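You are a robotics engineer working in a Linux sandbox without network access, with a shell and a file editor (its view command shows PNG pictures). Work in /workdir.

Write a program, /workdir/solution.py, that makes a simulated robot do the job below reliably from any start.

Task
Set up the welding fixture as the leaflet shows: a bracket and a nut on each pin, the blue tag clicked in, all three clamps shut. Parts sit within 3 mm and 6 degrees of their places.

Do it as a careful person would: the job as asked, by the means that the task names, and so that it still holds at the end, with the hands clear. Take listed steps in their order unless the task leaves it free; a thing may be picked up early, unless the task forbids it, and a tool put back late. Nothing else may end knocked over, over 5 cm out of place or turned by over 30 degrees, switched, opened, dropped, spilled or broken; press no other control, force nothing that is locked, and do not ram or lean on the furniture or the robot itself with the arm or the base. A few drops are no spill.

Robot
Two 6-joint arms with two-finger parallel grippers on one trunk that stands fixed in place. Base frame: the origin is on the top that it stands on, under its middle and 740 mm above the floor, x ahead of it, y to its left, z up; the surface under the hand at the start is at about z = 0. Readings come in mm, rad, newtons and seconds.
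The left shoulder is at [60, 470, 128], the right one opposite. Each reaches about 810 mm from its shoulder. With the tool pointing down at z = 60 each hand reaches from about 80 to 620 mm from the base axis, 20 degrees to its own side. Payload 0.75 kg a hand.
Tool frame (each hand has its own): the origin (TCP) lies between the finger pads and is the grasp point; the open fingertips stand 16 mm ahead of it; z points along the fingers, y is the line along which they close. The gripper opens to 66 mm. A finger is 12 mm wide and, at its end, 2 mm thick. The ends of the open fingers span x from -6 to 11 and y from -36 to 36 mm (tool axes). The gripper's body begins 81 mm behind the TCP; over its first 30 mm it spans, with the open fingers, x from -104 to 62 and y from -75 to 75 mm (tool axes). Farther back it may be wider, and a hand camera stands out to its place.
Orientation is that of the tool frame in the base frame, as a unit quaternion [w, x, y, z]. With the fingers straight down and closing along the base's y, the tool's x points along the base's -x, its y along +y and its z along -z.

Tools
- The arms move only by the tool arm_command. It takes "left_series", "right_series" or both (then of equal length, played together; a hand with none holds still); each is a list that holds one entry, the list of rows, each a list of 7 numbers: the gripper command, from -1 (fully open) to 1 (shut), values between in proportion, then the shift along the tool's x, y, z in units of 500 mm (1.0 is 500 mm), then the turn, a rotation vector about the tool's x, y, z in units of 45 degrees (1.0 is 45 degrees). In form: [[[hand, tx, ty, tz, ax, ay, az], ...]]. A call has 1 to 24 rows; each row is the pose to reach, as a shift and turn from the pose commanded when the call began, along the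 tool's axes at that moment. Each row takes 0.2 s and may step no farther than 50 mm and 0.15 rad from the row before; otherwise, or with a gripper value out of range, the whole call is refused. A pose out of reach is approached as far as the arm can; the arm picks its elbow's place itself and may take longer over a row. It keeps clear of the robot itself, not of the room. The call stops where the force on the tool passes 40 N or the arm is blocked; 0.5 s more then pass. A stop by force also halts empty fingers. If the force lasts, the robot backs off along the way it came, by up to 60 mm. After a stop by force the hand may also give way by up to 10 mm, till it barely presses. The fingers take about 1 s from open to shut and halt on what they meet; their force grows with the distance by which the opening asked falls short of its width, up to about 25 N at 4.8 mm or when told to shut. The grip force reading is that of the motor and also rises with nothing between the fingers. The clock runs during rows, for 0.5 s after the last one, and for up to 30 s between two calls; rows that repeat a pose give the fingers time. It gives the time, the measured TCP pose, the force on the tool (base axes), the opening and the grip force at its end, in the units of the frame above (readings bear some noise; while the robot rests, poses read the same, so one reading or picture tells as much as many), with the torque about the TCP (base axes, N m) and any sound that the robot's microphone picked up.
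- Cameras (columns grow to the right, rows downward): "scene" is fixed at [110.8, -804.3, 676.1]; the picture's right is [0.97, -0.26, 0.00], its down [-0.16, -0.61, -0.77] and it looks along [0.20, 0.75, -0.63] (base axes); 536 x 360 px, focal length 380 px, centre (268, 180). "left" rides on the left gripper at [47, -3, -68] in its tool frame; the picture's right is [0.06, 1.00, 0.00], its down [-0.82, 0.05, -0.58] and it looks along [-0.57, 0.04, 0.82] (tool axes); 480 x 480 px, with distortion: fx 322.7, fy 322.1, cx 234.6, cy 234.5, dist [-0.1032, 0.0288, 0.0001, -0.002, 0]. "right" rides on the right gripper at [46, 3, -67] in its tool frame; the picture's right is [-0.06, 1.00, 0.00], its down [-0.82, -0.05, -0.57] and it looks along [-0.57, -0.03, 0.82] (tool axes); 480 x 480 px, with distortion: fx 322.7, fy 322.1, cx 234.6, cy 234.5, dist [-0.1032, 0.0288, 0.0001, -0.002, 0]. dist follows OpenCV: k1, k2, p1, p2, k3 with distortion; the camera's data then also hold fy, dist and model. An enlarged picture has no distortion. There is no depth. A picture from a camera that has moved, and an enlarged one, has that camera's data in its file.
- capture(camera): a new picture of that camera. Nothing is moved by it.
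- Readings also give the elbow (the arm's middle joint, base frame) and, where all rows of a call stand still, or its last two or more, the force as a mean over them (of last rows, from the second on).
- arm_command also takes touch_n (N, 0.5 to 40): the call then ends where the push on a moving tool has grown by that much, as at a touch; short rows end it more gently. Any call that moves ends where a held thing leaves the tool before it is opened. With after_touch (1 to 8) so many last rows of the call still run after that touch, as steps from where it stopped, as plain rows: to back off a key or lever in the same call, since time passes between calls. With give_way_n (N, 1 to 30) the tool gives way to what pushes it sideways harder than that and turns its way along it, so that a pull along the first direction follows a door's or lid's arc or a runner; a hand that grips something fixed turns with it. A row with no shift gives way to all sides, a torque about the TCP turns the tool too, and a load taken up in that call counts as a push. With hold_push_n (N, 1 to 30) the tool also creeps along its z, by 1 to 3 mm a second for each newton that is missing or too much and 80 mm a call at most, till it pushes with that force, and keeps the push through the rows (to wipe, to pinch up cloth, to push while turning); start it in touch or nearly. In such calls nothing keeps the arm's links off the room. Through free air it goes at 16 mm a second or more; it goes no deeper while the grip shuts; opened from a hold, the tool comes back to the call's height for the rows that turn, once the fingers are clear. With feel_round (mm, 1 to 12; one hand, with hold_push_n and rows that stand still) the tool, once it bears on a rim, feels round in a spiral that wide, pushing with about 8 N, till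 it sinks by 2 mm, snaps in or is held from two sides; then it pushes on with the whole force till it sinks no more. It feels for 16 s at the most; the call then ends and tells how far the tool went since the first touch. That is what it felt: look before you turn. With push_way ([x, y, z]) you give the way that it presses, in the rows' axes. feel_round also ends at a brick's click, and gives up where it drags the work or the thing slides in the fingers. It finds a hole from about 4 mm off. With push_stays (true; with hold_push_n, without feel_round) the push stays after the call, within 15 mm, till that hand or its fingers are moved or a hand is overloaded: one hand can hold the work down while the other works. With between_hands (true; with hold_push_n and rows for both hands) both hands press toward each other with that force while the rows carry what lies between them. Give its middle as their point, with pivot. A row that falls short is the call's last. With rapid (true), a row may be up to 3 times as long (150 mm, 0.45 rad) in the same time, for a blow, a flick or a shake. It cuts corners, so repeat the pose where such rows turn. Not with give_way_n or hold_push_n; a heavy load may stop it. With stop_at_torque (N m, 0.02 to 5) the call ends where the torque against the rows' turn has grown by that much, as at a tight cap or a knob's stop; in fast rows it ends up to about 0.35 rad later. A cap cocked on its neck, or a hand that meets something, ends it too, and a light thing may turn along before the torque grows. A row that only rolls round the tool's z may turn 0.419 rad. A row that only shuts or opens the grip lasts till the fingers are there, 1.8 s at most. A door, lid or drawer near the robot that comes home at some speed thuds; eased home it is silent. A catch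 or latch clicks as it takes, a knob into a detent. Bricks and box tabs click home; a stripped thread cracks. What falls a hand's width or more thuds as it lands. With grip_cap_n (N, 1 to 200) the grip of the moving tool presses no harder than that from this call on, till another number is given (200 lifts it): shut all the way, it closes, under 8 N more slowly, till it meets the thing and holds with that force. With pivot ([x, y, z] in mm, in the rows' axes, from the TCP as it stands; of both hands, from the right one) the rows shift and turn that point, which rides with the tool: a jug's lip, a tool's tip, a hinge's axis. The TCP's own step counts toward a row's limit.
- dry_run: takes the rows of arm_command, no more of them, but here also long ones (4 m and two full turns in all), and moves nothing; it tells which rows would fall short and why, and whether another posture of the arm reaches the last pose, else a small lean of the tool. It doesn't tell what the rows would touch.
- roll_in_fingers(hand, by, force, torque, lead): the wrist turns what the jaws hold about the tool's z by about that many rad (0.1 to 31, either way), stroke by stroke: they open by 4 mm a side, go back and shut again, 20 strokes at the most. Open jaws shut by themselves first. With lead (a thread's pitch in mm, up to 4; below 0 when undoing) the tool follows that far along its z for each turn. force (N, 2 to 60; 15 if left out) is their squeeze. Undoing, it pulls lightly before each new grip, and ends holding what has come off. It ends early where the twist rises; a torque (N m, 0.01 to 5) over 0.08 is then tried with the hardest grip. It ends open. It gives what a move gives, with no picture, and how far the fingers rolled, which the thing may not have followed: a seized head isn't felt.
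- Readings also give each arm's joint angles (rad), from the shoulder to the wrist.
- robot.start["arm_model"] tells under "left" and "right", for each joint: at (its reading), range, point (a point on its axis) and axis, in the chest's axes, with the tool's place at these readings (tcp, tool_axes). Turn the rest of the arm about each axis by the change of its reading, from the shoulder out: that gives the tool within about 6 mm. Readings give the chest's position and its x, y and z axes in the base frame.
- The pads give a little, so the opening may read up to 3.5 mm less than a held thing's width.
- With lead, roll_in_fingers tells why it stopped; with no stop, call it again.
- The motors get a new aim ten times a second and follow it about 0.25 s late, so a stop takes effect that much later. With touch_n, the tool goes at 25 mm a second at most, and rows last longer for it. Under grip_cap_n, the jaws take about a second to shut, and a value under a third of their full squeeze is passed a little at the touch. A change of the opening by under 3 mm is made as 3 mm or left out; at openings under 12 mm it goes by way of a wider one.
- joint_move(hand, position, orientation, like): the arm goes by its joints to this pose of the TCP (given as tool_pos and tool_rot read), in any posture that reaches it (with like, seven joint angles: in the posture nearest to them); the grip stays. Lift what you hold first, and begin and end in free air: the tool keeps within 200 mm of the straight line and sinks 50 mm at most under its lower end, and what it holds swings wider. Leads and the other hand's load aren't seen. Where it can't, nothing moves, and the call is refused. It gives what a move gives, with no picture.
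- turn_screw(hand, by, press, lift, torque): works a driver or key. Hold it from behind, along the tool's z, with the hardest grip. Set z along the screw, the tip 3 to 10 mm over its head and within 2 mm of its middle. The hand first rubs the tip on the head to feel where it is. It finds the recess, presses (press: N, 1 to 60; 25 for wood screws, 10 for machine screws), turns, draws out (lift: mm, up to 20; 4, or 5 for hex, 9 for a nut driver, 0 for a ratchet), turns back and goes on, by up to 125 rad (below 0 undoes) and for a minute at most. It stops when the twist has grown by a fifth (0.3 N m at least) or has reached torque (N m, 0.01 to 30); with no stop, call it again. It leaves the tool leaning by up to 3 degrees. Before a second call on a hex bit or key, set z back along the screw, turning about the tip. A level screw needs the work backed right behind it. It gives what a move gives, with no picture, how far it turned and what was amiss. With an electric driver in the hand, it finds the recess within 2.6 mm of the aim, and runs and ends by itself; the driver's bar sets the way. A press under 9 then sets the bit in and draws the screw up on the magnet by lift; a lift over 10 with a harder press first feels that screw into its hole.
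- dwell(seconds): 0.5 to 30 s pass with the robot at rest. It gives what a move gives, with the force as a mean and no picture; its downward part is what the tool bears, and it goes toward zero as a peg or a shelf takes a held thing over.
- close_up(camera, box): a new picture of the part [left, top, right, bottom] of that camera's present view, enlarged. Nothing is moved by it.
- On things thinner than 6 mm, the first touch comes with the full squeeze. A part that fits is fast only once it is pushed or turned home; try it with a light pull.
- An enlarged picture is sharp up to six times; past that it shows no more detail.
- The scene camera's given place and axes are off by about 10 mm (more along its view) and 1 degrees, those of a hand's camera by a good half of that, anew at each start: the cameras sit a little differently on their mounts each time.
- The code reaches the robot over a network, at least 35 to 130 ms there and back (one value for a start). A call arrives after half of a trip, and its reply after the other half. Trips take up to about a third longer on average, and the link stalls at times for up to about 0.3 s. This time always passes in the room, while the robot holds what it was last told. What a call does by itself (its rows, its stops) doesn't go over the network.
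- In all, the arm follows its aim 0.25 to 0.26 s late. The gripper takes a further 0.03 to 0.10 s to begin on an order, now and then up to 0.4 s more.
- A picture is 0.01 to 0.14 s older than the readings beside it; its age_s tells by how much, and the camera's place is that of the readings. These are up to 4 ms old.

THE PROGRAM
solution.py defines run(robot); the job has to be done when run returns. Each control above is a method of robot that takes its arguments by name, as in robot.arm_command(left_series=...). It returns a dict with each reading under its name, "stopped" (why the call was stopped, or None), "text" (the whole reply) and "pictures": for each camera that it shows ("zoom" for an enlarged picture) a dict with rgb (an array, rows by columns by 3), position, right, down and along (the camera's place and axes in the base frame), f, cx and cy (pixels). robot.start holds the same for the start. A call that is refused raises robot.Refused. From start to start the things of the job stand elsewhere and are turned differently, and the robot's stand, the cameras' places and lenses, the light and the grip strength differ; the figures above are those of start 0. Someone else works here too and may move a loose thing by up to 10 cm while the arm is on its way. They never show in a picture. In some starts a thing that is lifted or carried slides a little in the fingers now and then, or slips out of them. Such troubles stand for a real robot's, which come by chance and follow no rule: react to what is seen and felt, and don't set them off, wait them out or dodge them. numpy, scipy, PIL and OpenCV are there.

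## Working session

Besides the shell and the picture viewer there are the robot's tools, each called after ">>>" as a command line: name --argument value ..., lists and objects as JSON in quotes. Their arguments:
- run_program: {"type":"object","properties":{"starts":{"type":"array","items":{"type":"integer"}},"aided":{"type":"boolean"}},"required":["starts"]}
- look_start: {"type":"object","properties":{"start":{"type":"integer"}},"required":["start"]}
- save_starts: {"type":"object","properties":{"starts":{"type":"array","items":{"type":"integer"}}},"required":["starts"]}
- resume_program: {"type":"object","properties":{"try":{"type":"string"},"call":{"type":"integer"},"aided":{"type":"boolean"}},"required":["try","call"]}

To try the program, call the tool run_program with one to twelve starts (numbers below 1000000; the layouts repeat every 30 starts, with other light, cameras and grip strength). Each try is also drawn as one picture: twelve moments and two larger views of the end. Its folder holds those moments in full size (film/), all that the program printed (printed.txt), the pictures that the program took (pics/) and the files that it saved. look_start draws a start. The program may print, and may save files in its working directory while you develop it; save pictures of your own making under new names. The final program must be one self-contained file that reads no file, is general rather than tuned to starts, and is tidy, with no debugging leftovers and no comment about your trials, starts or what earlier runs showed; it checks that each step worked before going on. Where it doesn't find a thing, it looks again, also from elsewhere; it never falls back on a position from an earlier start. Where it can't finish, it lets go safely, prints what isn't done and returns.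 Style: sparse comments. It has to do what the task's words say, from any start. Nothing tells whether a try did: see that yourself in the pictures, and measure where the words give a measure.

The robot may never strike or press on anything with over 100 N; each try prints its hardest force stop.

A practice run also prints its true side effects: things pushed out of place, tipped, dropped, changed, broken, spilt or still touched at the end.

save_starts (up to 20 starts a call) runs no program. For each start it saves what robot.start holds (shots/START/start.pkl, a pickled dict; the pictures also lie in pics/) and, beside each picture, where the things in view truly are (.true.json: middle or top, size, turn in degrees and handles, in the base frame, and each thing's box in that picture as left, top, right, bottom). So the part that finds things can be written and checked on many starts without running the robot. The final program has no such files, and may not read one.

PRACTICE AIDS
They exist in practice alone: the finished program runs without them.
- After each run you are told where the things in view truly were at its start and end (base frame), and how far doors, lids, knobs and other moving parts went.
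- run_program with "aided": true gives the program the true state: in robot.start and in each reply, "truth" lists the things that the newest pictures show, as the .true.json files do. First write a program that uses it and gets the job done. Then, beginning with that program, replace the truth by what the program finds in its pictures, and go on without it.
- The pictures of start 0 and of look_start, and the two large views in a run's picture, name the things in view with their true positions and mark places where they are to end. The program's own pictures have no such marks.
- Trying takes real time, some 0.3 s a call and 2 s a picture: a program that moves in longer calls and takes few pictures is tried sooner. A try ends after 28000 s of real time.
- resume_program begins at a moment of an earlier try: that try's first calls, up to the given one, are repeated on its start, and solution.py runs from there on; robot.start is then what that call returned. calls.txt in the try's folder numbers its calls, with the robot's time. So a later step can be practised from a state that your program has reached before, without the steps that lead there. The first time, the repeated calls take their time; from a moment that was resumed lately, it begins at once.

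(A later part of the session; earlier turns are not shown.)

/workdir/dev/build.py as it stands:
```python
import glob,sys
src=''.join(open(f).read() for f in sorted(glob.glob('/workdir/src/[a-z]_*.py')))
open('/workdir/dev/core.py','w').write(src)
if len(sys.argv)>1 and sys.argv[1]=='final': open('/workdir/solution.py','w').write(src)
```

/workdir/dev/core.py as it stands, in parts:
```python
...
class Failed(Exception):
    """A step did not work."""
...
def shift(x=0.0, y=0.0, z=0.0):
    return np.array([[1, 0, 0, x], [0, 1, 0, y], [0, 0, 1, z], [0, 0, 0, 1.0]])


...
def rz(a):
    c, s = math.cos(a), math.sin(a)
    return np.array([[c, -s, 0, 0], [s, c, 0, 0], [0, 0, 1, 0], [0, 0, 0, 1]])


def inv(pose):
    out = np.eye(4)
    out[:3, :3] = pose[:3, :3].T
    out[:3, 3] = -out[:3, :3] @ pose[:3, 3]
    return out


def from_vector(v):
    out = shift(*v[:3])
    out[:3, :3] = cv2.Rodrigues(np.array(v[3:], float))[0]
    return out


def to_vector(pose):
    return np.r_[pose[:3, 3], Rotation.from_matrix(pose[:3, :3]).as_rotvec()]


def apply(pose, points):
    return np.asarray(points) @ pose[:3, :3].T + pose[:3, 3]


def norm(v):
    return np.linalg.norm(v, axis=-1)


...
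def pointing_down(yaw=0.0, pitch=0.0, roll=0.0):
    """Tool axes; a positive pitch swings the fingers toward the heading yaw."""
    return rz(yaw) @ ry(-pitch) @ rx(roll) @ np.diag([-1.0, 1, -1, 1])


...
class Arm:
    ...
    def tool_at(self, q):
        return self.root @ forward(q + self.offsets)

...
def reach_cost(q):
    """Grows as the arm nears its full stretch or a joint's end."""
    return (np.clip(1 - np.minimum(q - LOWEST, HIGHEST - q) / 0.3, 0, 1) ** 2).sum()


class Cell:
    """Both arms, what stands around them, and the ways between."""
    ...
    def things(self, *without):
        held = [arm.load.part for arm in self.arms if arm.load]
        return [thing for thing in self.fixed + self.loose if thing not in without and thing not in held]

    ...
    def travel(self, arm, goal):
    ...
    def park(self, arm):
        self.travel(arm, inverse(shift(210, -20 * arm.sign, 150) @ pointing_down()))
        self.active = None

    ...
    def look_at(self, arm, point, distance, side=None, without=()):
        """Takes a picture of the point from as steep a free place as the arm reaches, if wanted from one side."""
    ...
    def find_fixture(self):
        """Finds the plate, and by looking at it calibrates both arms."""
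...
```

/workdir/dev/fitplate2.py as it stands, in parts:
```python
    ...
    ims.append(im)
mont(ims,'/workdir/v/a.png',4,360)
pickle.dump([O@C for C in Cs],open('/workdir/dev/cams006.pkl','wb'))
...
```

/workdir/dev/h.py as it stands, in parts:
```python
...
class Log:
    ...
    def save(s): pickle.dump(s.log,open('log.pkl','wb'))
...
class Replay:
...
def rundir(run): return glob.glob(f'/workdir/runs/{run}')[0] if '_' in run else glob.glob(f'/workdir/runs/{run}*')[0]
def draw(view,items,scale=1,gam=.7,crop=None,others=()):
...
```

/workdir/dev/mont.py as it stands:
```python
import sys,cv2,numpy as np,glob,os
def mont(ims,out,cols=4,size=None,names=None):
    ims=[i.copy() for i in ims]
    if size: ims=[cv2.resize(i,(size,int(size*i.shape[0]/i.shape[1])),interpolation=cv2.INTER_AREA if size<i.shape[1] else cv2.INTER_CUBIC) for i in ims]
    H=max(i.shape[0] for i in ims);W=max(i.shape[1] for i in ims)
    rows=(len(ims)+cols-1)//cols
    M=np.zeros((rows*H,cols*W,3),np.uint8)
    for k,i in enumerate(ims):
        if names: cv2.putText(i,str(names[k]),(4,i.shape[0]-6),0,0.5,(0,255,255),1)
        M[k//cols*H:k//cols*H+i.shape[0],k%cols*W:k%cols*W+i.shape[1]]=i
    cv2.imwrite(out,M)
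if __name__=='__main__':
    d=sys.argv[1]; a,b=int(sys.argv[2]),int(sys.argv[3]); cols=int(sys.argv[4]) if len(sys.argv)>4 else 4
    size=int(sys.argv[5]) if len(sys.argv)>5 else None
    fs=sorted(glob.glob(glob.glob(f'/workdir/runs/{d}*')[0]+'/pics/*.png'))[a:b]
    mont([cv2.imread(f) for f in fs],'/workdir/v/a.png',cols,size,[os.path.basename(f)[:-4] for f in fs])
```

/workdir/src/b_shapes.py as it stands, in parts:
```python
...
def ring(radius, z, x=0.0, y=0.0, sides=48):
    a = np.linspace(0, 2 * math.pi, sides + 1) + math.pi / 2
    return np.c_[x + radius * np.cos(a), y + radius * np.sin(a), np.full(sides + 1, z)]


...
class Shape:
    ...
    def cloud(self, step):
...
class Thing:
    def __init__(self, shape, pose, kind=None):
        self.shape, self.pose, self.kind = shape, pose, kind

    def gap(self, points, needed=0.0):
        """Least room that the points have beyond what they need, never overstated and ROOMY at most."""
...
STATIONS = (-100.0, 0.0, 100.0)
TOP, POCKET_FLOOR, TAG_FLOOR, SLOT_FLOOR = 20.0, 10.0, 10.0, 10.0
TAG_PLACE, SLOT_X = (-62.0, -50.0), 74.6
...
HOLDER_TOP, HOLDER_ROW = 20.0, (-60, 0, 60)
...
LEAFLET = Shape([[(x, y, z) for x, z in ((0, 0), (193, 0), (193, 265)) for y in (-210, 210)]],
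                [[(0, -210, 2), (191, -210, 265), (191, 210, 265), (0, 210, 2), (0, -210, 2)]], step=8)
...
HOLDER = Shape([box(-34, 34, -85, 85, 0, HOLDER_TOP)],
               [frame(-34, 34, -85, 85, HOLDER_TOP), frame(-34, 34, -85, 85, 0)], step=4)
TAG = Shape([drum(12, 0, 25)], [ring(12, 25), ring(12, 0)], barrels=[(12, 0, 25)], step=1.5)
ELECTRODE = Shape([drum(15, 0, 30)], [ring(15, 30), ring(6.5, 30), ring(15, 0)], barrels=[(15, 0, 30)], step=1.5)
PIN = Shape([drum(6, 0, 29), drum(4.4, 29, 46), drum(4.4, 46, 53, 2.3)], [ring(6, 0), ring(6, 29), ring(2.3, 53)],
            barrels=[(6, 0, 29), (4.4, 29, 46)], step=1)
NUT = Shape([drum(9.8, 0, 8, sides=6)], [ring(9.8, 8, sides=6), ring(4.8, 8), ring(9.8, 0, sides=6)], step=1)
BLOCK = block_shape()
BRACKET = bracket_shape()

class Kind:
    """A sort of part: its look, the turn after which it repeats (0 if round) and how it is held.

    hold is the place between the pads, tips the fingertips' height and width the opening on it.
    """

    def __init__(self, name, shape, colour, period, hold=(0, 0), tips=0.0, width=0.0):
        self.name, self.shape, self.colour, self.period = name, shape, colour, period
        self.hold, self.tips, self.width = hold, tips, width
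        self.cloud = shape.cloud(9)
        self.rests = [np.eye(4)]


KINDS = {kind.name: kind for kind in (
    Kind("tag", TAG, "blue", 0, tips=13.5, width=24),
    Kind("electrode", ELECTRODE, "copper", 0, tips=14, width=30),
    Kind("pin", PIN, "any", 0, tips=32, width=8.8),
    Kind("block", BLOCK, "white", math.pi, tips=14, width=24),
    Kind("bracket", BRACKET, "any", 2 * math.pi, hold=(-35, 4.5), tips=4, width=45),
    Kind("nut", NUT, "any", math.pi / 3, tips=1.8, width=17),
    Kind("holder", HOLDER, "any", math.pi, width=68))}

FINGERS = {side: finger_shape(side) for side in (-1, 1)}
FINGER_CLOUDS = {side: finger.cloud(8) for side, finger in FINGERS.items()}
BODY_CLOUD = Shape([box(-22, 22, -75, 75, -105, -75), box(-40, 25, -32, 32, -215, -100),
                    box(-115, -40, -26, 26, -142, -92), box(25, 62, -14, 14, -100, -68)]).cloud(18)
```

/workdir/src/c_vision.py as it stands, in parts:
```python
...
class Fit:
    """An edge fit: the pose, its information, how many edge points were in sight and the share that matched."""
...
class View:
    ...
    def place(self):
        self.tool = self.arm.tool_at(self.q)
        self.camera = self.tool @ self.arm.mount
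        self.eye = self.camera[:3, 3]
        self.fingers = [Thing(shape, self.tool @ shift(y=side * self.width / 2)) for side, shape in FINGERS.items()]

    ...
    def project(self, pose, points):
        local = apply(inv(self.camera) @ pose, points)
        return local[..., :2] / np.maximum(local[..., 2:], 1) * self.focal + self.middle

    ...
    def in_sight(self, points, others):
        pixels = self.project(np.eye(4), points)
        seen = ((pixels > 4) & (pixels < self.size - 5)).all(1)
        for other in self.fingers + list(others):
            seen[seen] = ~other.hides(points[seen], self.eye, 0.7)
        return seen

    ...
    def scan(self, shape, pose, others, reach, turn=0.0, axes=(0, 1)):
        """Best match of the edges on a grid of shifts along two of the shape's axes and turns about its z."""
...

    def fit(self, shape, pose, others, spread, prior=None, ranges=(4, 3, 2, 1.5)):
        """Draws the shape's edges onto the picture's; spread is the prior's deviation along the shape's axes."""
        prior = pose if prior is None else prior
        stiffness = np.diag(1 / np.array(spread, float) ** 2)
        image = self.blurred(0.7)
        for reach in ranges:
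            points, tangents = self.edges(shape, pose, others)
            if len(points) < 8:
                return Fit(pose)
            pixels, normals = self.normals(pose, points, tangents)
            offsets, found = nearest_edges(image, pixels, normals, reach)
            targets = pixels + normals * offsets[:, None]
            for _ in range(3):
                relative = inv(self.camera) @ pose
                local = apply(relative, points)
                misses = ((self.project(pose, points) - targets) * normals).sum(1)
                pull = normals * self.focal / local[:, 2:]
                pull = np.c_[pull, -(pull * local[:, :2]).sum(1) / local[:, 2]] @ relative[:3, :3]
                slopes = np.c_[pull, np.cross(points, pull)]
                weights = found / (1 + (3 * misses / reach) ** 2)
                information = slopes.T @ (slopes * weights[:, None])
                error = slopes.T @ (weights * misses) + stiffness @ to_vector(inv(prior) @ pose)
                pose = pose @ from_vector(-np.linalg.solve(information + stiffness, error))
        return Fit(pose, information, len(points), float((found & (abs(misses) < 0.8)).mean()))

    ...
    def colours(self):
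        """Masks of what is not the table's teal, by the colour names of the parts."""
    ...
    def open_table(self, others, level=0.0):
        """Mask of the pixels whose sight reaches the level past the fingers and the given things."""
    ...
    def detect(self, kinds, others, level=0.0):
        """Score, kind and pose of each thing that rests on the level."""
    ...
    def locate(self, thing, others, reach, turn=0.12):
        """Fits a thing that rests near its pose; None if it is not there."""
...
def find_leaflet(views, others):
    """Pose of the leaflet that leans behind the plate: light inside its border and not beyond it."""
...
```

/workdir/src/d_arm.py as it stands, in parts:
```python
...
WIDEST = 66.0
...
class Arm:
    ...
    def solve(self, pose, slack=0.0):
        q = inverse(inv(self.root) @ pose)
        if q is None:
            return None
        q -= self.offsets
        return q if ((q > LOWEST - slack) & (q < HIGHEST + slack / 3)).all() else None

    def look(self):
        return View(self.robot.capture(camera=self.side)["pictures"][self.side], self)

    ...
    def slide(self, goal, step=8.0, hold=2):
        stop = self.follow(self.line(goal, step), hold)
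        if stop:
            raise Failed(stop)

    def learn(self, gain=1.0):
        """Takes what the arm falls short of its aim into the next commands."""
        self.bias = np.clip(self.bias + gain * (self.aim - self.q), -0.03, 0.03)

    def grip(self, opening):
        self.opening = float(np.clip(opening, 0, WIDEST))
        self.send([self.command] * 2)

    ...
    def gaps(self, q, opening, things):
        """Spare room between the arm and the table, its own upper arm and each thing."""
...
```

```bash
cd /workdir; python3 - <<'E'
s=open('src/b_shapes.py').read()
s=s.replace("a = np.linspace(0, 2 * math.pi, sides + 1) + math.pi / 2","a = np.linspace(0, 2 * math.pi, sides + 1)")
a=s.index('class Kind:');b=s.index('FINGERS = ')
s=s[:a]+'''class Kind:
    """A sort of part: its look, the turn after which it repeats (0 if round) and how it is held.

    The fingers close along its y to width, at hold, on the span of heights, and lean by lean at most.
    """

    def __init__(self, name, shape, colour, period, width, span=(0, 0), lean=0.0, hold=(0, 0)):
        self.name, self.shape, self.colour, self.period = name, shape, colour, period
        self.width, self.span = width, span
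        self.cloud = shape.cloud(9)
        self.rests = [np.eye(4)]
        self.spins = [rz(a) for a in np.arange(0, 6.28, period or math.pi / 12)]
        self.grasps, depth = [], (span[1] - span[0]) / 2
        for pitch in (0, 0.15, -0.15, 0.3, -0.3, 0.45, -0.45, 0.6, -0.6, 0.8, -0.8):
            height = span[0] + depth * math.cos(pitch) + 5 * abs(math.sin(pitch))
            self.grasps += [shift(*hold, height) @ pointing_down(yaw, pitch) @ shift(-3, 0, depth - 16)
                            for yaw in (0, math.pi)[:1 + (len(self.spins) == 1)] if abs(pitch) <= lean]


KINDS = {kind.name: kind for kind in (
    Kind("tag", TAG, "blue", 0, 24, (13.5, 25), 0.8),
    Kind("electrode", ELECTRODE, "copper", 0, 30, (14, 30), 0.8),
    Kind("pin", PIN, "any", 0, 8.8, (32, 46), 0.8),
    Kind("block", BLOCK, "white", math.pi, 24, (14, 29.5), 0.8),
    Kind("bracket", BRACKET, "any", 2 * math.pi, 45, (4, 18), 0.3, (-35, 4.5)),
    Kind("nut", NUT, "any", math.pi / 3, 17, (1.8, 8), 0.45),
    Kind("holder", HOLDER, "any", math.pi, 68))}

'''+s[b:]
s=s.replace("        self.shape, self.pose, self.kind = shape, pose, kind\n","        self.shape, self.pose, self.kind = shape, pose, kind\n        self.depth = 0.0\n")
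open('src/b_shapes.py','w').write(s)

s=open('src/c_vision.py').read()
s=s.replace('''    def fit(self, shape, pose, others, spread, prior=None, ranges=(4, 3, 2, 1.5)):
        """Draws the shape's edges onto the picture's; spread is the prior's deviation along the shape's axes."""
        prior = pose if prior is None else prior
        stiffness = np.diag(1 / np.array(spread, float) ** 2)
''','''    def fit(self, shape, pose, others, spread, about=(0, 0, 0), ranges=(4, 3, 2, 1.5)):
        """Draws the shape's edges onto the picture's; spread tells how far it may shift and turn about a point."""
        prior, lever = pose, np.eye(6)
        lever[:3, 3:] = np.cross(about, np.eye(3))
        stiffness = lever.T @ np.diag(1 / np.array(spread, float) ** 2) @ lever
''')
open('src/c_vision.py','w').write(s)
E
python3 -c "
import numpy as np
p=np.array([1.,2,3]);w=np.array([.1,.2,-.4])
print(np.cross(w,p), np.cross(p,np.eye(3))@w)"
cat > src/f_search.py <<'E'


# ---------------------------------------------------------------- finding the parts

COUNTS = {"tag": 1, "electrode": 3, "block": 3, "bracket": 3, "holder": 1}


class Bench(Cell):
    """The cell with the loose parts on its table."""

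    def parts(self, name):
        return [thing for thing in self.loose if thing.kind.name == name]

    def missing(self):
        return [KINDS[name] for name, count in COUNTS.items() if len(self.parts(name)) < count]

    def view_of(self, point, distance, side=None, without=()):
        for arm in sorted(self.arms, key=lambda arm: norm(arm.root[:2, 3] - point[:2]) - 100 * (arm is self.active)):
            view = self.look_at(arm, np.array(point, float), distance, side, without)
            if view:
                return view
        return None

    def survey(self):
        for arm in self.arms:
            arm.opening = 0
        views = [self.look_at(arm, np.array([230, 140 * arm.sign, 30.0]), 340, without=[self.leaflet])
                 or self.look_at(arm, np.array([150, 200 * arm.sign, 80.0]), 300, without=[self.leaflet])
                 for arm in sorted(self.arms, key=lambda arm: arm is not self.active)]
        views = [view for view in views if view]
        self.leaflet.pose = find_leaflet(views, self.things(self.leaflet))
        self.search(views=views)
        self.stock(self.parts("holder")[0])

    def notice(self, view):
        """Takes in the missing things that the view shows; returns the places of doubtful ones."""
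        doubtful = []
        for score, kind, pose in sorted(view.detect(self.missing(), self.things()), key=lambda entry: -entry[0]):
            thing = Thing(kind.shape, pose, kind)
            fit = view.locate(thing, self.things(), 8) if score > 0.62 else Fit(pose)
            centre = apply(fit.pose, kind.shape.centre)
            if any(other.gap([centre]) < 5 for other in self.things()) or kind not in self.missing():
                continue
            if fit.share > 0.45 and score + fit.share > 1.3:
                thing.pose = fit.pose
                self.loose.append(thing)
            elif score > 0.45 or kind.colour in ("blue", "copper"):
                doubtful.append(centre)
        return doubtful

    def search(self, near=None, views=()):
        """Looks at the least known part of the table, again and again, until nothing is missing."""
        grid = np.array(list(itertools.product(range(-420, 520, 30), range(-780, 781, 30), [1.0])))
        span = np.min([norm(grid[:, :2] - arm.root[:2, 3]) for arm in self.arms], 0)
        grid = grid[(span > 115) & (span < 640) & (grid[:, 0] > self.mast.pose[0, 3] - 80)]
        grid = grid[[all(thing.gap([point]) > 0 for thing in self.fixed) for point in grid]]
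        between = norm(grid[:, None] - grid)
        likely = np.exp(-(norm((grid - self.mast.pose[:3, 3] - (280, 0, 0)) / (330, 560, 1)) ** 4))
        wanted = likely if near is None else 0.02 * likely + np.exp(-(norm(grid - near) / 120) ** 2)
        doubts, views = np.ones(len(grid)), list(views)
        for turn in range(45):
            if not self.missing():
                return
            if not views:
                hand = self.active.tool[:3, 3] if self.active else np.zeros(3)
                gain = (between < 150) @ wanted / (1 + norm(grid - hand) / 700)
                weights = wanted * (between[gain.argmax()] < 150)
                target = weights @ grid / weights.sum() + (0, 0, TOP + 2)
                wanted *= 1 - 0.7 * np.exp(-(norm(grid - target) / 110) ** 2)
                side = self.chance.uniform(-math.pi, math.pi) if turn > 12 else None
                views = [self.view_of(target, 330 if turn % 4 < 3 else 270, side)]
            view = views.pop()
            if view is None:
                continue
            doubtful = self.notice(view)
            seen = view.in_sight(grid, self.things()) & (norm(grid - view.eye) < 1.45 * view.eye[2])
            u, v = view.project(np.eye(4), grid[seen]).astype(int).T
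            strange = np.uint8((view.colours["any"] | view.colours["blue"]) & view.open_table(self.things()))
            strange = cv2.dilate(cv2.erode(strange, np.ones((7, 7))), np.ones((45, 45)))
            wanted[seen] *= np.where(strange[v, u], 0.6, 0.02)
            wanted[[any(thing.gap([point]) < 8 for thing in self.loose) for point in grid]] = 0
            for point in doubtful:
                nearest = norm(grid - point).argmin()
                wanted[nearest] += 12 * doubts[nearest] * likely[nearest]
                doubts[between[nearest] < 70] *= 0.1
        raise Failed("not found: " + ", ".join(kind.name for kind in self.missing()))

    def stock(self, holder):
        """Finds which row of the holder has the pins and which the nuts."""
        for side in (None, math.pi / 2, -math.pi / 2, 0):
            view = self.view_of(holder.pose[:3, 3] + (0, 0, 30), 230, side)
            if view is None:
                continue
            holder.pose = view.locate(holder, self.things(holder), 8).pose
            guesses = []
            for turn in (0, math.pi):
                stock = [Thing(kind.shape, holder.pose @ rz(turn) @ shift(x, y, z) @ rz(math.pi / 2), kind)
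                         for kind, x, z in ((KINDS["pin"], 18, 4), (KINDS["nut"], -18, HOLDER_TOP)) for y in HOLDER_ROW]
                guesses.append((np.mean([view.locate(part, self.things(), 2).share for part in stock]), stock))
            (worse, _), (better, stock) = sorted(guesses, key=lambda guess: guess[0])
            print("stock", round(worse, 2), round(better, 2))
            if better > worse + 0.15:
                for part in stock:
                    part.depth = HOLDER_TOP + 6 - part.pose[2, 3]
                self.loose += stock
                return
        raise Failed("the pins and nuts were not found")
E
cat > src/g_plan.py <<'E'


# ---------------------------------------------------------------- choosing arm and grasp

UP = np.array([0, 0, 1.0])
RELAY_COST = 1.2


class Berth:
    """The part's pose, the grasp on it, and the way out from there with its length."""

    def __init__(self, arm, pose, grasp, way, length, cost):
        self.arm, self.pose, self.grasp, self.way, self.length, self.cost = arm, pose, grasp, way, length, cost

    def tool(self, out=0.0):
        return shift(*self.way * out) @ self.pose @ self.grasp


class Site:
    """Where a part is taken or left; one with a depth has to be left straight up."""

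    def __init__(self, bench, part, pose, depth, opening):
        self.bench, self.part, self.pose, self.depth, self.opening = bench, part, pose, depth, opening
        self.things = [thing for thing in bench.things(part)
                       if norm(apply(thing.pose, thing.shape.centre) - pose[:3, 3]) < thing.shape.radius + 520]
        self.length = max(45, depth + 22)
        self.reached, self.checked = {}, {}

    def reachable(self, arm, grasp):
        key = (arm.side, grasp.tobytes())
        if key not in self.reached:
            found = []
            for spin in self.part.kind.spins:
                tool = self.pose @ spin @ grasp
                q = arm.solve(tool) if abs(tool[2, 1]) < 0.1 else None
                if q is not None:
                    lean = math.acos(min(1, -tool[2, 2]))
                    found.append((2 * lean ** 2 + reach_cost(q) + 0.03 * abs(q[3]) + 0.01 * abs(q[5]), self.pose @ spin))
            self.reached[key] = sorted(found, key=lambda entry: entry[0])
        return self.reached[key]

    def berth(self, arm, grasp):
        key = (arm.side, grasp.tobytes())
        if key not in self.checked:
            best = None
            for cost, pose in self.reachable(arm, grasp):
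                back = -(pose @ grasp)[:3, 2]
                ways = [UP] if self.depth or back[2] > 0.999 else [UP, back, back * (3, 3, 1)]
                for extra, way in enumerate(ways):
                    berth = Berth(arm, pose, grasp, way / norm(way), self.length, cost + 0.1 * extra)
                    if not best or berth.cost < best.cost:
                        berth.cost += self.tightness(berth)
                        if berth.cost < (best.cost if best else math.inf):
                            best = berth
            self.checked[key] = best
        return self.checked[key]

    def tightness(self, berth):
        arm, cost = berth.arm, 0.0
        for out in np.linspace(0, berth.length, 5):
            q = arm.solve(berth.tool(out))
            if q is None:
                return math.inf
            room = arm.gaps(q, self.opening, self.things)[1:].min()
            if out > 0 and not self.depth:
                points = apply(shift(*berth.way * out) @ berth.pose, self.part.kind.cloud)
                room = min([room] + [thing.gap(points) + 2 for thing in self.things])
            if room < 0.5:
                return math.inf
            cost = max(cost, 0.6 * max(0, 1 - room / 6) ** 2)
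        return cost + reach_cost(q) / 2


def best_transfer(arms, start, end, limit=math.inf):
    """The cheapest pair of berths with one arm and one grasp, and its cost."""
    options = []
    for arm, grasp in itertools.product(arms, start.part.kind.grasps):
        if start.reachable(arm, grasp) and end.reachable(arm, grasp):
            options.append((start.reachable(arm, grasp)[0][0] + end.reachable(arm, grasp)[0][0], arm, grasp))
    best = (limit, None, None)
    for least, arm, grasp in sorted(options, key=lambda option: option[0]):
        if least < best[0] and start.berth(arm, grasp) and end.berth(arm, grasp):
            berths = start.berth(arm, grasp), end.berth(arm, grasp)
            best = min(best, (berths[0].cost + berths[1].cost, *berths), key=lambda option: option[0])
    return best
E
cat > src/h_job.py <<'E'


# ---------------------------------------------------------------- the job

class Place:
    """Where a part belongs, how deep it goes in there, and the place whose part centres it."""

    def __init__(self, name, pose, depth, on=None):
        self.kind, self.nominal, self.depth, self.on = KINDS[name], pose, depth, on
        self.part = None

    @property
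    def pose(self):
        pose = self.nominal.copy()
        if self.on and self.on.part:
            pose[:2, 3] = self.on.part.pose[:2, 3]
        return pose


class Load:
    def __init__(self, part, seat):
        self.part, self.seat = part, seat


def fixture_places():
    tag = Place("tag", shift(*TAG_PLACE, TAG_FLOOR), TOP - TAG_FLOOR)
    electrodes = [Place("electrode", shift(0, y, POCKET_FLOOR), TOP - POCKET_FLOOR) for y in STATIONS]
    pins = [Place("pin", under.nominal, 30, under) for under in electrodes]
    blocks = [Place("block", shift(SLOT_X, y, SLOT_FLOOR) @ rz(math.pi / 2), TOP - SLOT_FLOOR) for y in STATIONS]
    brackets = [Place("bracket", pin.nominal @ shift(z=30) @ rz(math.pi), 23, pin) for pin in pins]
    nuts = [Place("nut", pin.nominal @ shift(z=32), 21, pin) for pin in pins]
    return [tag] + electrodes + pins + blocks + brackets + nuts


class Job(Bench):
    def __init__(self, robot):
        super().__init__(robot)
        self.places = fixture_places()

    def spare(self, name):
        return [part for part in self.parts(name) if all(place.part is not part for place in self.places)]

    def stopovers(self, part):
        """Poses and depths where a part can wait for another hand or grasp."""
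        kind, found = part.kind, []
        if kind.name == "pin":
            return [(place.pose, place.depth) for place in self.places if place.kind is kind and not place.part]
        centre = shift(*-kind.shape.centre[:2])
        turns = [0] if kind.shape.radius < 30 else [math.pi / 2, -math.pi / 2][:2 if kind.name == "bracket" else 1]
        spots = [(-52, y, TOP) for y in range(-125, 126, 25)] + [(-135, y, 0) for y in range(-150, 151, 50)]
        for spot, turn in itertools.product(spots, turns):
            pose = shift(*spot) @ rz(turn) @ centre
            points = apply(pose, kind.cloud)
            if (all(thing.gap(points) > (4 if thing in self.loose and spot[2] else 12)
                    for thing in self.things(part, self.plate))
                    and (abs(points[:, 1]).max() < 175 and norm(points[:, :2] - TAG_PLACE).min() > 12 if spot[2]
                         else self.plate.gap(points) > 12)):
                found.append((pose, 0))
        return found

    def plan(self, part, place):
        """Berths of the next move of the part toward its place, and whether that move gets it there."""
        wide, narrow = part.kind.width + 16, part.kind.width + 8
        start, end = Site(self, part, part.pose, part.depth, wide), Site(self, part, place.pose, place.depth, narrow)
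        cost, pick, put = best_transfer(self.arms, start, end)
        final, depth = True, place.depth
        for pose, hollow in self.stopovers(part) if cost > RELAY_COST else []:
            onward = best_transfer(self.arms, Site(self, part, pose, hollow, wide), end, cost - RELAY_COST)
            if onward[1]:
                first = best_transfer(self.arms, start, Site(self, part, pose, hollow, narrow), cost - RELAY_COST - onward[0])
                if first[1]:
                    cost, pick, put, final, depth = first[0] + onward[0] + RELAY_COST, first[1], first[2], False, hollow
        if not pick:
            raise Failed(f"no hand can bring the {part.kind.name} to its place")
        put.depth = depth
        return pick, put, final, cost

    def take(self, part, berth):
        arm, kind = berth.arm, part.kind
        if self.active not in (None, arm):
            self.park(self.active)
        arm.opening = min(kind.width + 16, WIDEST)
        part.pose = berth.pose
        self.travel(arm, arm.solve(berth.tool(berth.length)))
        above = kind.shape.high[2] - kind.span[0] + 3 if kind.name != "block" else 20
        for reach, out in ((10, min(above, 25)), (3, 0)):
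            view = arm.look()
            fit = view.locate(part, self.things(part), reach)
            self.trace("take", view, part, fit)
            part.pose = berth.pose = fit.pose
            arm.learn()
            if out:
                arm.slide(berth.tool(out))
        arm.land(berth.tool(), berth.way, 1.3)
        off = to_vector(inv(arm.tool) @ berth.tool())
        arm.grip(0)
        print("  grip", kind.name, off * (1, 1, 1, 57, 57, 57), arm.width)
        if not kind.width - 4.5 < arm.width < kind.width + 2.5:
            raise Failed(f"the {kind.name} is not in the fingers")
        arm.load = Load(part, from_vector(off * (1, 0, 1, 0, 1, 0)) @ inv(berth.grasp))
        arm.slide(shift(z=3) @ berth.tool(), hold=0) if berth.way[2] < 0.9 else None
        arm.slide(berth.tool(berth.length), hold=1)

    def see_load(self, arm):
        view, load = arm.look(), arm.load
        kind, others = load.part.kind, self.things()
        pose = view.scan(kind.shape, view.tool @ load.seat, others, 3, axes=(0, 2))
        fit = view.fit(kind.shape, pose, others, (3, 0.4, 3, 0.01, 0.05, 0.01 if kind.period else 1e-4),
                       apply(inv(load.seat), (3, 0, 9)), ranges=(7, 5, 4, 3, 2.5))
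        load.part.pose = view.tool @ load.seat
        self.trace("load", view, load.part, fit)
        load.seat = inv(view.tool) @ fit.pose
        return view

    def trace(self, *args):
        pass
E
python3 - <<'E'
s=open('/workdir/src/d_arm.py').read()
s=s.replace('''    def grip(self, opening):''','''    def land(self, goal, way, tolerance):
        """Comes down the way to the goal, again while it ends too far off; tells whether it got there."""
        for attempt in range(4):
            if attempt:
                self.learn(0.8)
                self.slide(shift(*way * 6) @ goal, hold=0)
            self.slide(goal, step=5, hold=3)
            miss = norm(self.tool[:3, 3] - goal[:3, 3])
            if miss < tolerance or miss > 6:
                break
        return miss < 2 * tolerance

    def grip(self, opening):''')
open('/workdir/src/d_arm.py','w').write(s)
E
cd dev; python3 build.py; cat >> h.py <<'E'
def f2(v): return '['+' '.join(f'{x:.1f}' for x in v)+']'
DEG=np.array([1,1,1,57.3,57.3,57.3])
class Dev:
    """tracing and checkpoints for a Job"""
    def __init__(s,robot,ckpt=None):
        s.R=Log(robot);s.k=0;s.base=0;s.out=open('trace.txt','w')
        if ckpt:
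            s.job=pickle.load(open(glob.glob(f'/workdir/runs/{ckpt[0]}*/ck_{ckpt[1]}.pkl')[0],'rb'));s.base=ckpt[1]
            for a in s.job.arms: a.robot=s.R
            for p in s.job.loose: p.kind=KINDS[p.kind.name];p.shape=p.kind.shape
            for p in s.job.places: p.kind=KINDS[p.kind.name]
        else: s.job=Job(s.R)
        Job.trace=lambda job,*a: s.trace(*a)
        core.print=s.note
    @property
    def n(s): return s.base+s.R.n
    def note(s,*a):
        print(s.n,*[f2(x) if isinstance(x,np.ndarray) else x for x in a],file=s.out,flush=True)
    def trace(s,tag,view,part,fit):
        s.k+=1;d=to_vector(inv(part.pose)@fit.pose)*DEG
        s.note(f'#{s.k}',tag,part.kind.name if part.kind else '',view.arm.side[0],f2(d),fit.count,f'{fit.share:.2f}',f'{getattr(fit,"filled",-1):.2f}')
        im=draw(view,[(part.shape,fit.pose,(0,255,255))],others=s.job.things(part));cv2.putText(im,f'{s.k} {tag}',(4,18),0,.6,(0,255,0),2)
        cv2.imwrite(f'tr_{s.k:03d}.jpg',im)
        pickle.dump((tag,view.rgb,view.camera,view.tool,view.focal,view.middle,view.width,part.kind and part.kind.name,part.pose,fit.pose),open(f'tr_{s.k:03d}.pkl','wb'))
    def ckpt(s,why=''):
        pickle.dump(s.job,open(f'ck_{s.n}.pkl','wb'));s.note('ckpt',why)
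def trmont(run,ks,cols=4,size=400,out='/workdir/v/a.png'):
    mont([cv2.imread(f'{rundir(run)}/tr_{k:03d}.jpg') for k in ks],out,cols,size)
E
cat > ../solution.py <<'E'
import sys; sys.path.insert(0,'/workdir/dev')
from h import *
def run(robot):
    D=Dev(robot);j=D.job;V=[]
    n0=Job.notice
    def notice(s,v):
        r=n0(s,v);D.note('notice',v.arm.side,len(s.loose),len(r));V.append(draw(v,[(t.shape,t.pose,(0,255,255)) for t in s.loose]+[(LEAFLET,s.leaflet.pose,(255,0,255))]));return r
    Job.notice=notice
    try:
        j.find_fixture();D.ckpt('fixture')
        j.survey();D.ckpt('survey')
        for p in j.loose: D.note(p.kind.name,to_vector(p.pose)*DEG)
        t=time.process_time()
        for pl in j.places:
            p=j.parts(pl.kind.name)[STATIONS.index(pl.nominal[1,3]) if pl.kind.name!='tag' else 0]
            try:
                a,b,fin,cost=j.plan(p,pl);D.note(pl.kind.name,a.arm.side,fin,round(cost,2),round(math.degrees(math.acos(-a.grasp[2,2]))),round(time.process_time()-t,1))
            except Failed as e: D.note(e)
    finally: D.R.save();mont(V,'survey.jpg',5,320)
E
```

```text
[ 1.4 -0.7  0. ] [ 1.4 -0.7  0. ]
```

>>> run_program --starts '[27,6]'

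```text
start 27: the program crashed; ended at 314 s after 135 calls; force stops 0; side effects: none; picture: runs/013_start27/film.png
truly, at the start (base frame, mm): copper electrode middle [497.0, -169.0, 15.0], turned -23.0 degrees; black locating pin middle [210.0, -275.0, 31.0], turned -106.0 degrees; white rest block middle [450.0, -333.0, 21.0], turned -4.0 degrees; bracket blank middle [107.0, 247.0, 17.0], turned 123.0 degrees; copper electrode middle [126.0, -161.0, 15.0], turned 119.0 degrees; white rest block middle [219.0, -522.0, 21.0], turned -106.0 degrees; bracket blank middle [332.0, 325.0, 17.0], turned -65.0 degrees; copper electrode middle [59.0, -260.0, 15.0], turned -59.0 degrees; white rest block middle [403.0, -467.0, 21.0], turned 47.0 degrees; bracket blank middle [510.0, 292.0, 17.0], turned 166.0 degrees; blue data tag middle [504.0, 84.0, 13.0], turned -132.0 degrees; pin and nut holder middle [273.0, -274.0, 13.0], turned -106.0 degrees; right red clamp middle [454.0, -100.0, 79.0], turned to 90.0 degrees (shut 0.0, open 90.0); middle red clamp middle [454.0, 0.0, 79.0], turned to 90.0 degrees (shut 0.0, open 90.0); left red clamp middle [454.0, 100.0, 79.0], turned to 90.0 degrees (shut 0.0, open 90.0); leaflet middle [643.0, 11.0, 133.0], turned -91.0 degrees
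truly, at the end (base frame, mm): copper electrode middle [497.0, -169.0, 15.0], turned -23.0 degrees; black locating pin middle [210.0, -275.0, 31.0], turned -106.0 degrees; white rest block middle [450.0, -333.0, 21.0], turned -4.0 degrees; bracket blank middle [107.0, 247.0, 17.0], turned 123.0 degrees; copper electrode middle [126.0, -161.0, 15.0], turned 119.0 degrees; white rest block middle [219.0, -522.0, 21.0], turned -106.0 degrees; bracket blank middle [332.0, 325.0, 17.0], turned -65.0 degrees; copper electrode middle [59.0, -260.0, 15.0], turned -59.0 degrees; white rest block middle [403.0, -467.0, 21.0], turned 47.0 degrees; bracket blank middle [510.0, 292.0, 17.0], turned 166.0 degrees; blue data tag middle [504.0, 84.0, 13.0], turned -132.0 degrees; left red clamp middle [454.0, 100.0, 79.0], turned to 90.0 degrees (shut 0.0, open 90.0)
truly, parts that move: right red clamp turns from 0 (shut) to 90 (open) degrees: 90 at the start, 90 to 90 on the way, 90 at the end; middle red clamp turns from 0 (shut) to 90 (open) degrees: 90 at the start, 90 to 90 on the way, 90 at the end; left red clamp turns from 0 (shut) to 90 (open) degrees: 90 at the start, 90 to 90 on the way, 90 at the end
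Traceback (most recent call last):
  File "solution.py", line 11, in run
    j.survey();D.ckpt('survey')
    ~~~~~~~~^^
  File "/workdir/dev/core.py", line 1002, in survey
    self.search(views=views)
    ~~~~~~~~~~~^^^^^^^^^^^^^
  File "/workdir/dev/core.py", line 1041, in search
    views = [self.view_of(target, 330 if turn % 4 < 3 else 270, side)]
             ~~~~~~~~~~~~^^^^^^^^^^^^^^^^^^^^^^^^^^^^^^^^^^^^^^^^^^^^
  File "/workdir/dev/core.py", line 989, in view_of
    view = self.look_at(arm, np.array(point, float), distance, side, without)
  File "/workdir/dev/core.py", line 903, in look_at
    self.travel(arm, q)
    ~~~~~~~~~~~^^^^^^^^
  File "/workdir/dev/core.py", line 873, in travel
    path = self.route(arm, goal)
  File "/workdir/dev/core.py", line 867, in route
    raise Failed("no free way")
core.Failed: no free way

start 6: the program crashed; ended at 404 s after 161 calls; force stops 0; side effects: none; picture: runs/013_start6/film.png
truly, at the start (base frame, mm): copper electrode middle [417.0, -314.0, 15.0], turned -112.0 degrees; white rest block middle [517.0, -199.0, 21.0], turned -20.0 degrees; bracket blank middle [185.0, 345.0, 17.0], turned 12.0 degrees; weld nut middle [193.0, -165.0, 24.0], turned -98.0 degrees; copper electrode middle [277.0, -473.0, 15.0], turned -159.0 degrees; black locating pin middle [248.0, -209.0, 31.0], turned -98.0 degrees; white rest block middle [47.0, -173.0, 21.0], turned -82.0 degrees; bracket blank middle [388.0, 481.0, 17.0], turned -135.0 degrees; weld nut middle [253.0, -173.0, 24.0], turned -98.0 degrees; copper electrode middle [324.0, -351.0, 15.0], turned 28.0 degrees; black locating pin middle [307.0, -217.0, 31.0], turned -98.0 degrees; white rest block middle [405.0, -220.0, 21.0], turned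 117.0 degrees; bracket blank middle [444.0, 205.0, 17.0], turned 84.0 degrees; weld nut middle [312.0, -182.0, 24.0], turned -98.0 degrees; blue data tag middle [407.0, -150.0, 13.0], turned 83.0 degrees; middle red clamp middle [404.0, 50.0, 79.0], turned to 90.0 degrees (shut 0.0, open 90.0)
truly, at the end (base frame, mm): copper electrode middle [417.0, -314.0, 15.0], turned -112.0 degrees; white rest block middle [517.0, -199.0, 21.0], turned -20.0 degrees; bracket blank middle [185.0, 345.0, 17.0], turned 12.0 degrees; weld nut middle [193.0, -165.0, 24.0], turned -98.0 degrees; copper electrode middle [277.0, -473.0, 15.0], turned -159.0 degrees; black locating pin middle [248.0, -209.0, 31.0], turned -98.0 degrees; white rest block middle [47.0, -173.0, 21.0], turned -82.0 degrees; bracket blank middle [388.0, 481.0, 17.0], turned -135.0 degrees; weld nut middle [253.0, -173.0, 24.0], turned -98.0 degrees; copper electrode middle [324.0, -351.0, 15.0], turned 28.0 degrees; black locating pin middle [307.0, -217.0, 31.0], turned -98.0 degrees; white rest block middle [405.0, -220.0, 21.0], turned 117.0 degrees; bracket blank middle [444.0, 205.0, 17.0], turned 84.0 degrees; weld nut middle [312.0, -182.0, 24.0], turned -98.0 degrees; blue data tag middle [407.0, -150.0, 13.0], turned 83.0 degrees; left red clamp middle [404.0, 150.0, 79.0], turned to 90.0 degrees (shut 0.0, open 90.0)
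truly, parts that move: middle red clamp turns from 0 (shut) to 90 (open) degrees: 90 at the start, 90 to 90 on the way, 90 at the end; right red clamp turns from 0 (shut) to 90 (open) degrees: 90 at the start, 90 to 90 on the way, 90 at the end; left red clamp turns from 0 (shut) to 90 (open) degrees: 90 at the start, 90 to 90 on the way, 90 at the end
Traceback (most recent call last):
  File "solution.py", line 11, in run
    j.survey();D.ckpt('survey')
    ~~~~~~~~^^
  File "/workdir/dev/core.py", line 1002, in survey
    self.search(views=views)
    ~~~~~~~~~~~^^^^^^^^^^^^^
  File "/workdir/dev/core.py", line 1056, in search
    raise Failed("not found: " + ", ".join(kind.name for kind in self.missing()))
core.Failed: not found: bracket
```

```bash
cd /workdir; cat runs/013_start27/trace.txt | tr '\n' ';'; echo; cat runs/013_start6/trace.txt | tr '\n' ';'
```

```text
80 ckpt fixture;86 notice left 0 0;86 notice right 1 0;88 notice left 2 1;91 notice right 3 0;93 notice right 5 0;96 notice left 5 1;99 notice right 7 0;101 notice right 8 0;104 notice left 9 0;106 notice left 9 0;109 notice right 9 0;112 notice left 9 0;114 notice left 10 0;118 notice right 10 0;121 notice right 10 1;124 notice left 10 0;126 notice left 10 0;129 notice right 10 0;132 notice right 10 0;135 notice right 10 2;
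64 ckpt fixture;69 notice left 0 0;69 notice right 0 0;72 notice right 2 0;75 notice left 2 1;78 notice right 4 0;80 notice right 6 0;82 notice right 7 0;85 notice left 7 1;87 notice left 7 1;89 notice left 7 0;91 notice left 7 1;93 notice left 7 0;95 notice left 8 0;98 notice right 8 0;101 notice right 9 0;105 notice left 9 0;107 notice left 9 1;110 notice left 10 0;113 notice left 10 0;116 notice right 10 0;118 notice right 10 0;121 notice left 10 0;123 notice left 10 0;125 notice left 10 0;127 notice left 10 1;130 notice right 10 0;133 notice right 10 0;135 notice right 10 0;137 notice right 10 0;140 notice left 10 1;142 notice left 10 0;144 notice left 10 0;147 notice left 10 0;150 notice right 10 0;152 notice right 10 0;154 notice right 10 0;156 notice right 10 0;158 notice right 10 0;161 notice left 10 0;
```

View /workdir/runs/013_start6/survey.jpg

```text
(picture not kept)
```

```bash
cd /workdir/dev; cat > r1.py <<'E'
from h import *
R=Replay('013_start27');j=Job(R)
r0=Cell.route
def route(s,arm,goal):
    t=time.time()
    try: return r0(s,arm,goal)
    except Failed:
        print('FAIL',time.time()-t,arm.side,arm.aim,goal,to_vector(arm.tool_at(arm.aim)),to_vector(arm.tool_at(goal)),arm.gaps(arm.aim,0,s.things()).round(),arm.gaps(goal,0,s.things()).round());pickle.dump((j,arm,goal),open('r1.pkl','wb'));raise
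Cell.route=route
try: j.find_fixture();j.survey()
except Failed as e: print(e)
for p in j.loose: print(p.kind.name,p.pose[:3,3])
E
time python3 r1.py
```

```text
FAIL 2.8584811687469482 right [ 1.89  0.45  1.02 -0.41  1.71 -1.55] [0.53 0.29 1.07 0.26 1.41 2.63] [-315.76   14.52  220.26   -2.98   -0.39   -0.68] [ 179.04 -166.57  280.38   -2.48   -1.43   -0.57] [205. 177.  20.  20.  18.  20.  20.  20.  20.  20.  20.  20.  20.  20.  20.  20.  20.  20.  20.  20.  20.  20.  20.] [265. 162.  20.  20.  20.  20.  20.  20.  20.  20.  20.  20.  20.  20.  20.  20.  20.  20.  20.  20.  20.  20.  20.]
no free way
tag [208.68  81.88  -0.16]
bracket [201.26 295.37   0.26]
holder [ -24.33 -276.5     0.12]
electrode [-168.57 -162.23   -0.2 ]
electrode [-237.19 -262.41   -0.26]
electrode [ 198.96 -173.4    -0.31]
block [ 152.32 -335.74    0.02]
block [ 105.   -469.88   -0.  ]
bracket [ 44.73 310.27   0.49]
bracket [-196.96  258.83    0.28]
real	0m33.657s
user	0m37.244s
sys	0m1.291s
```

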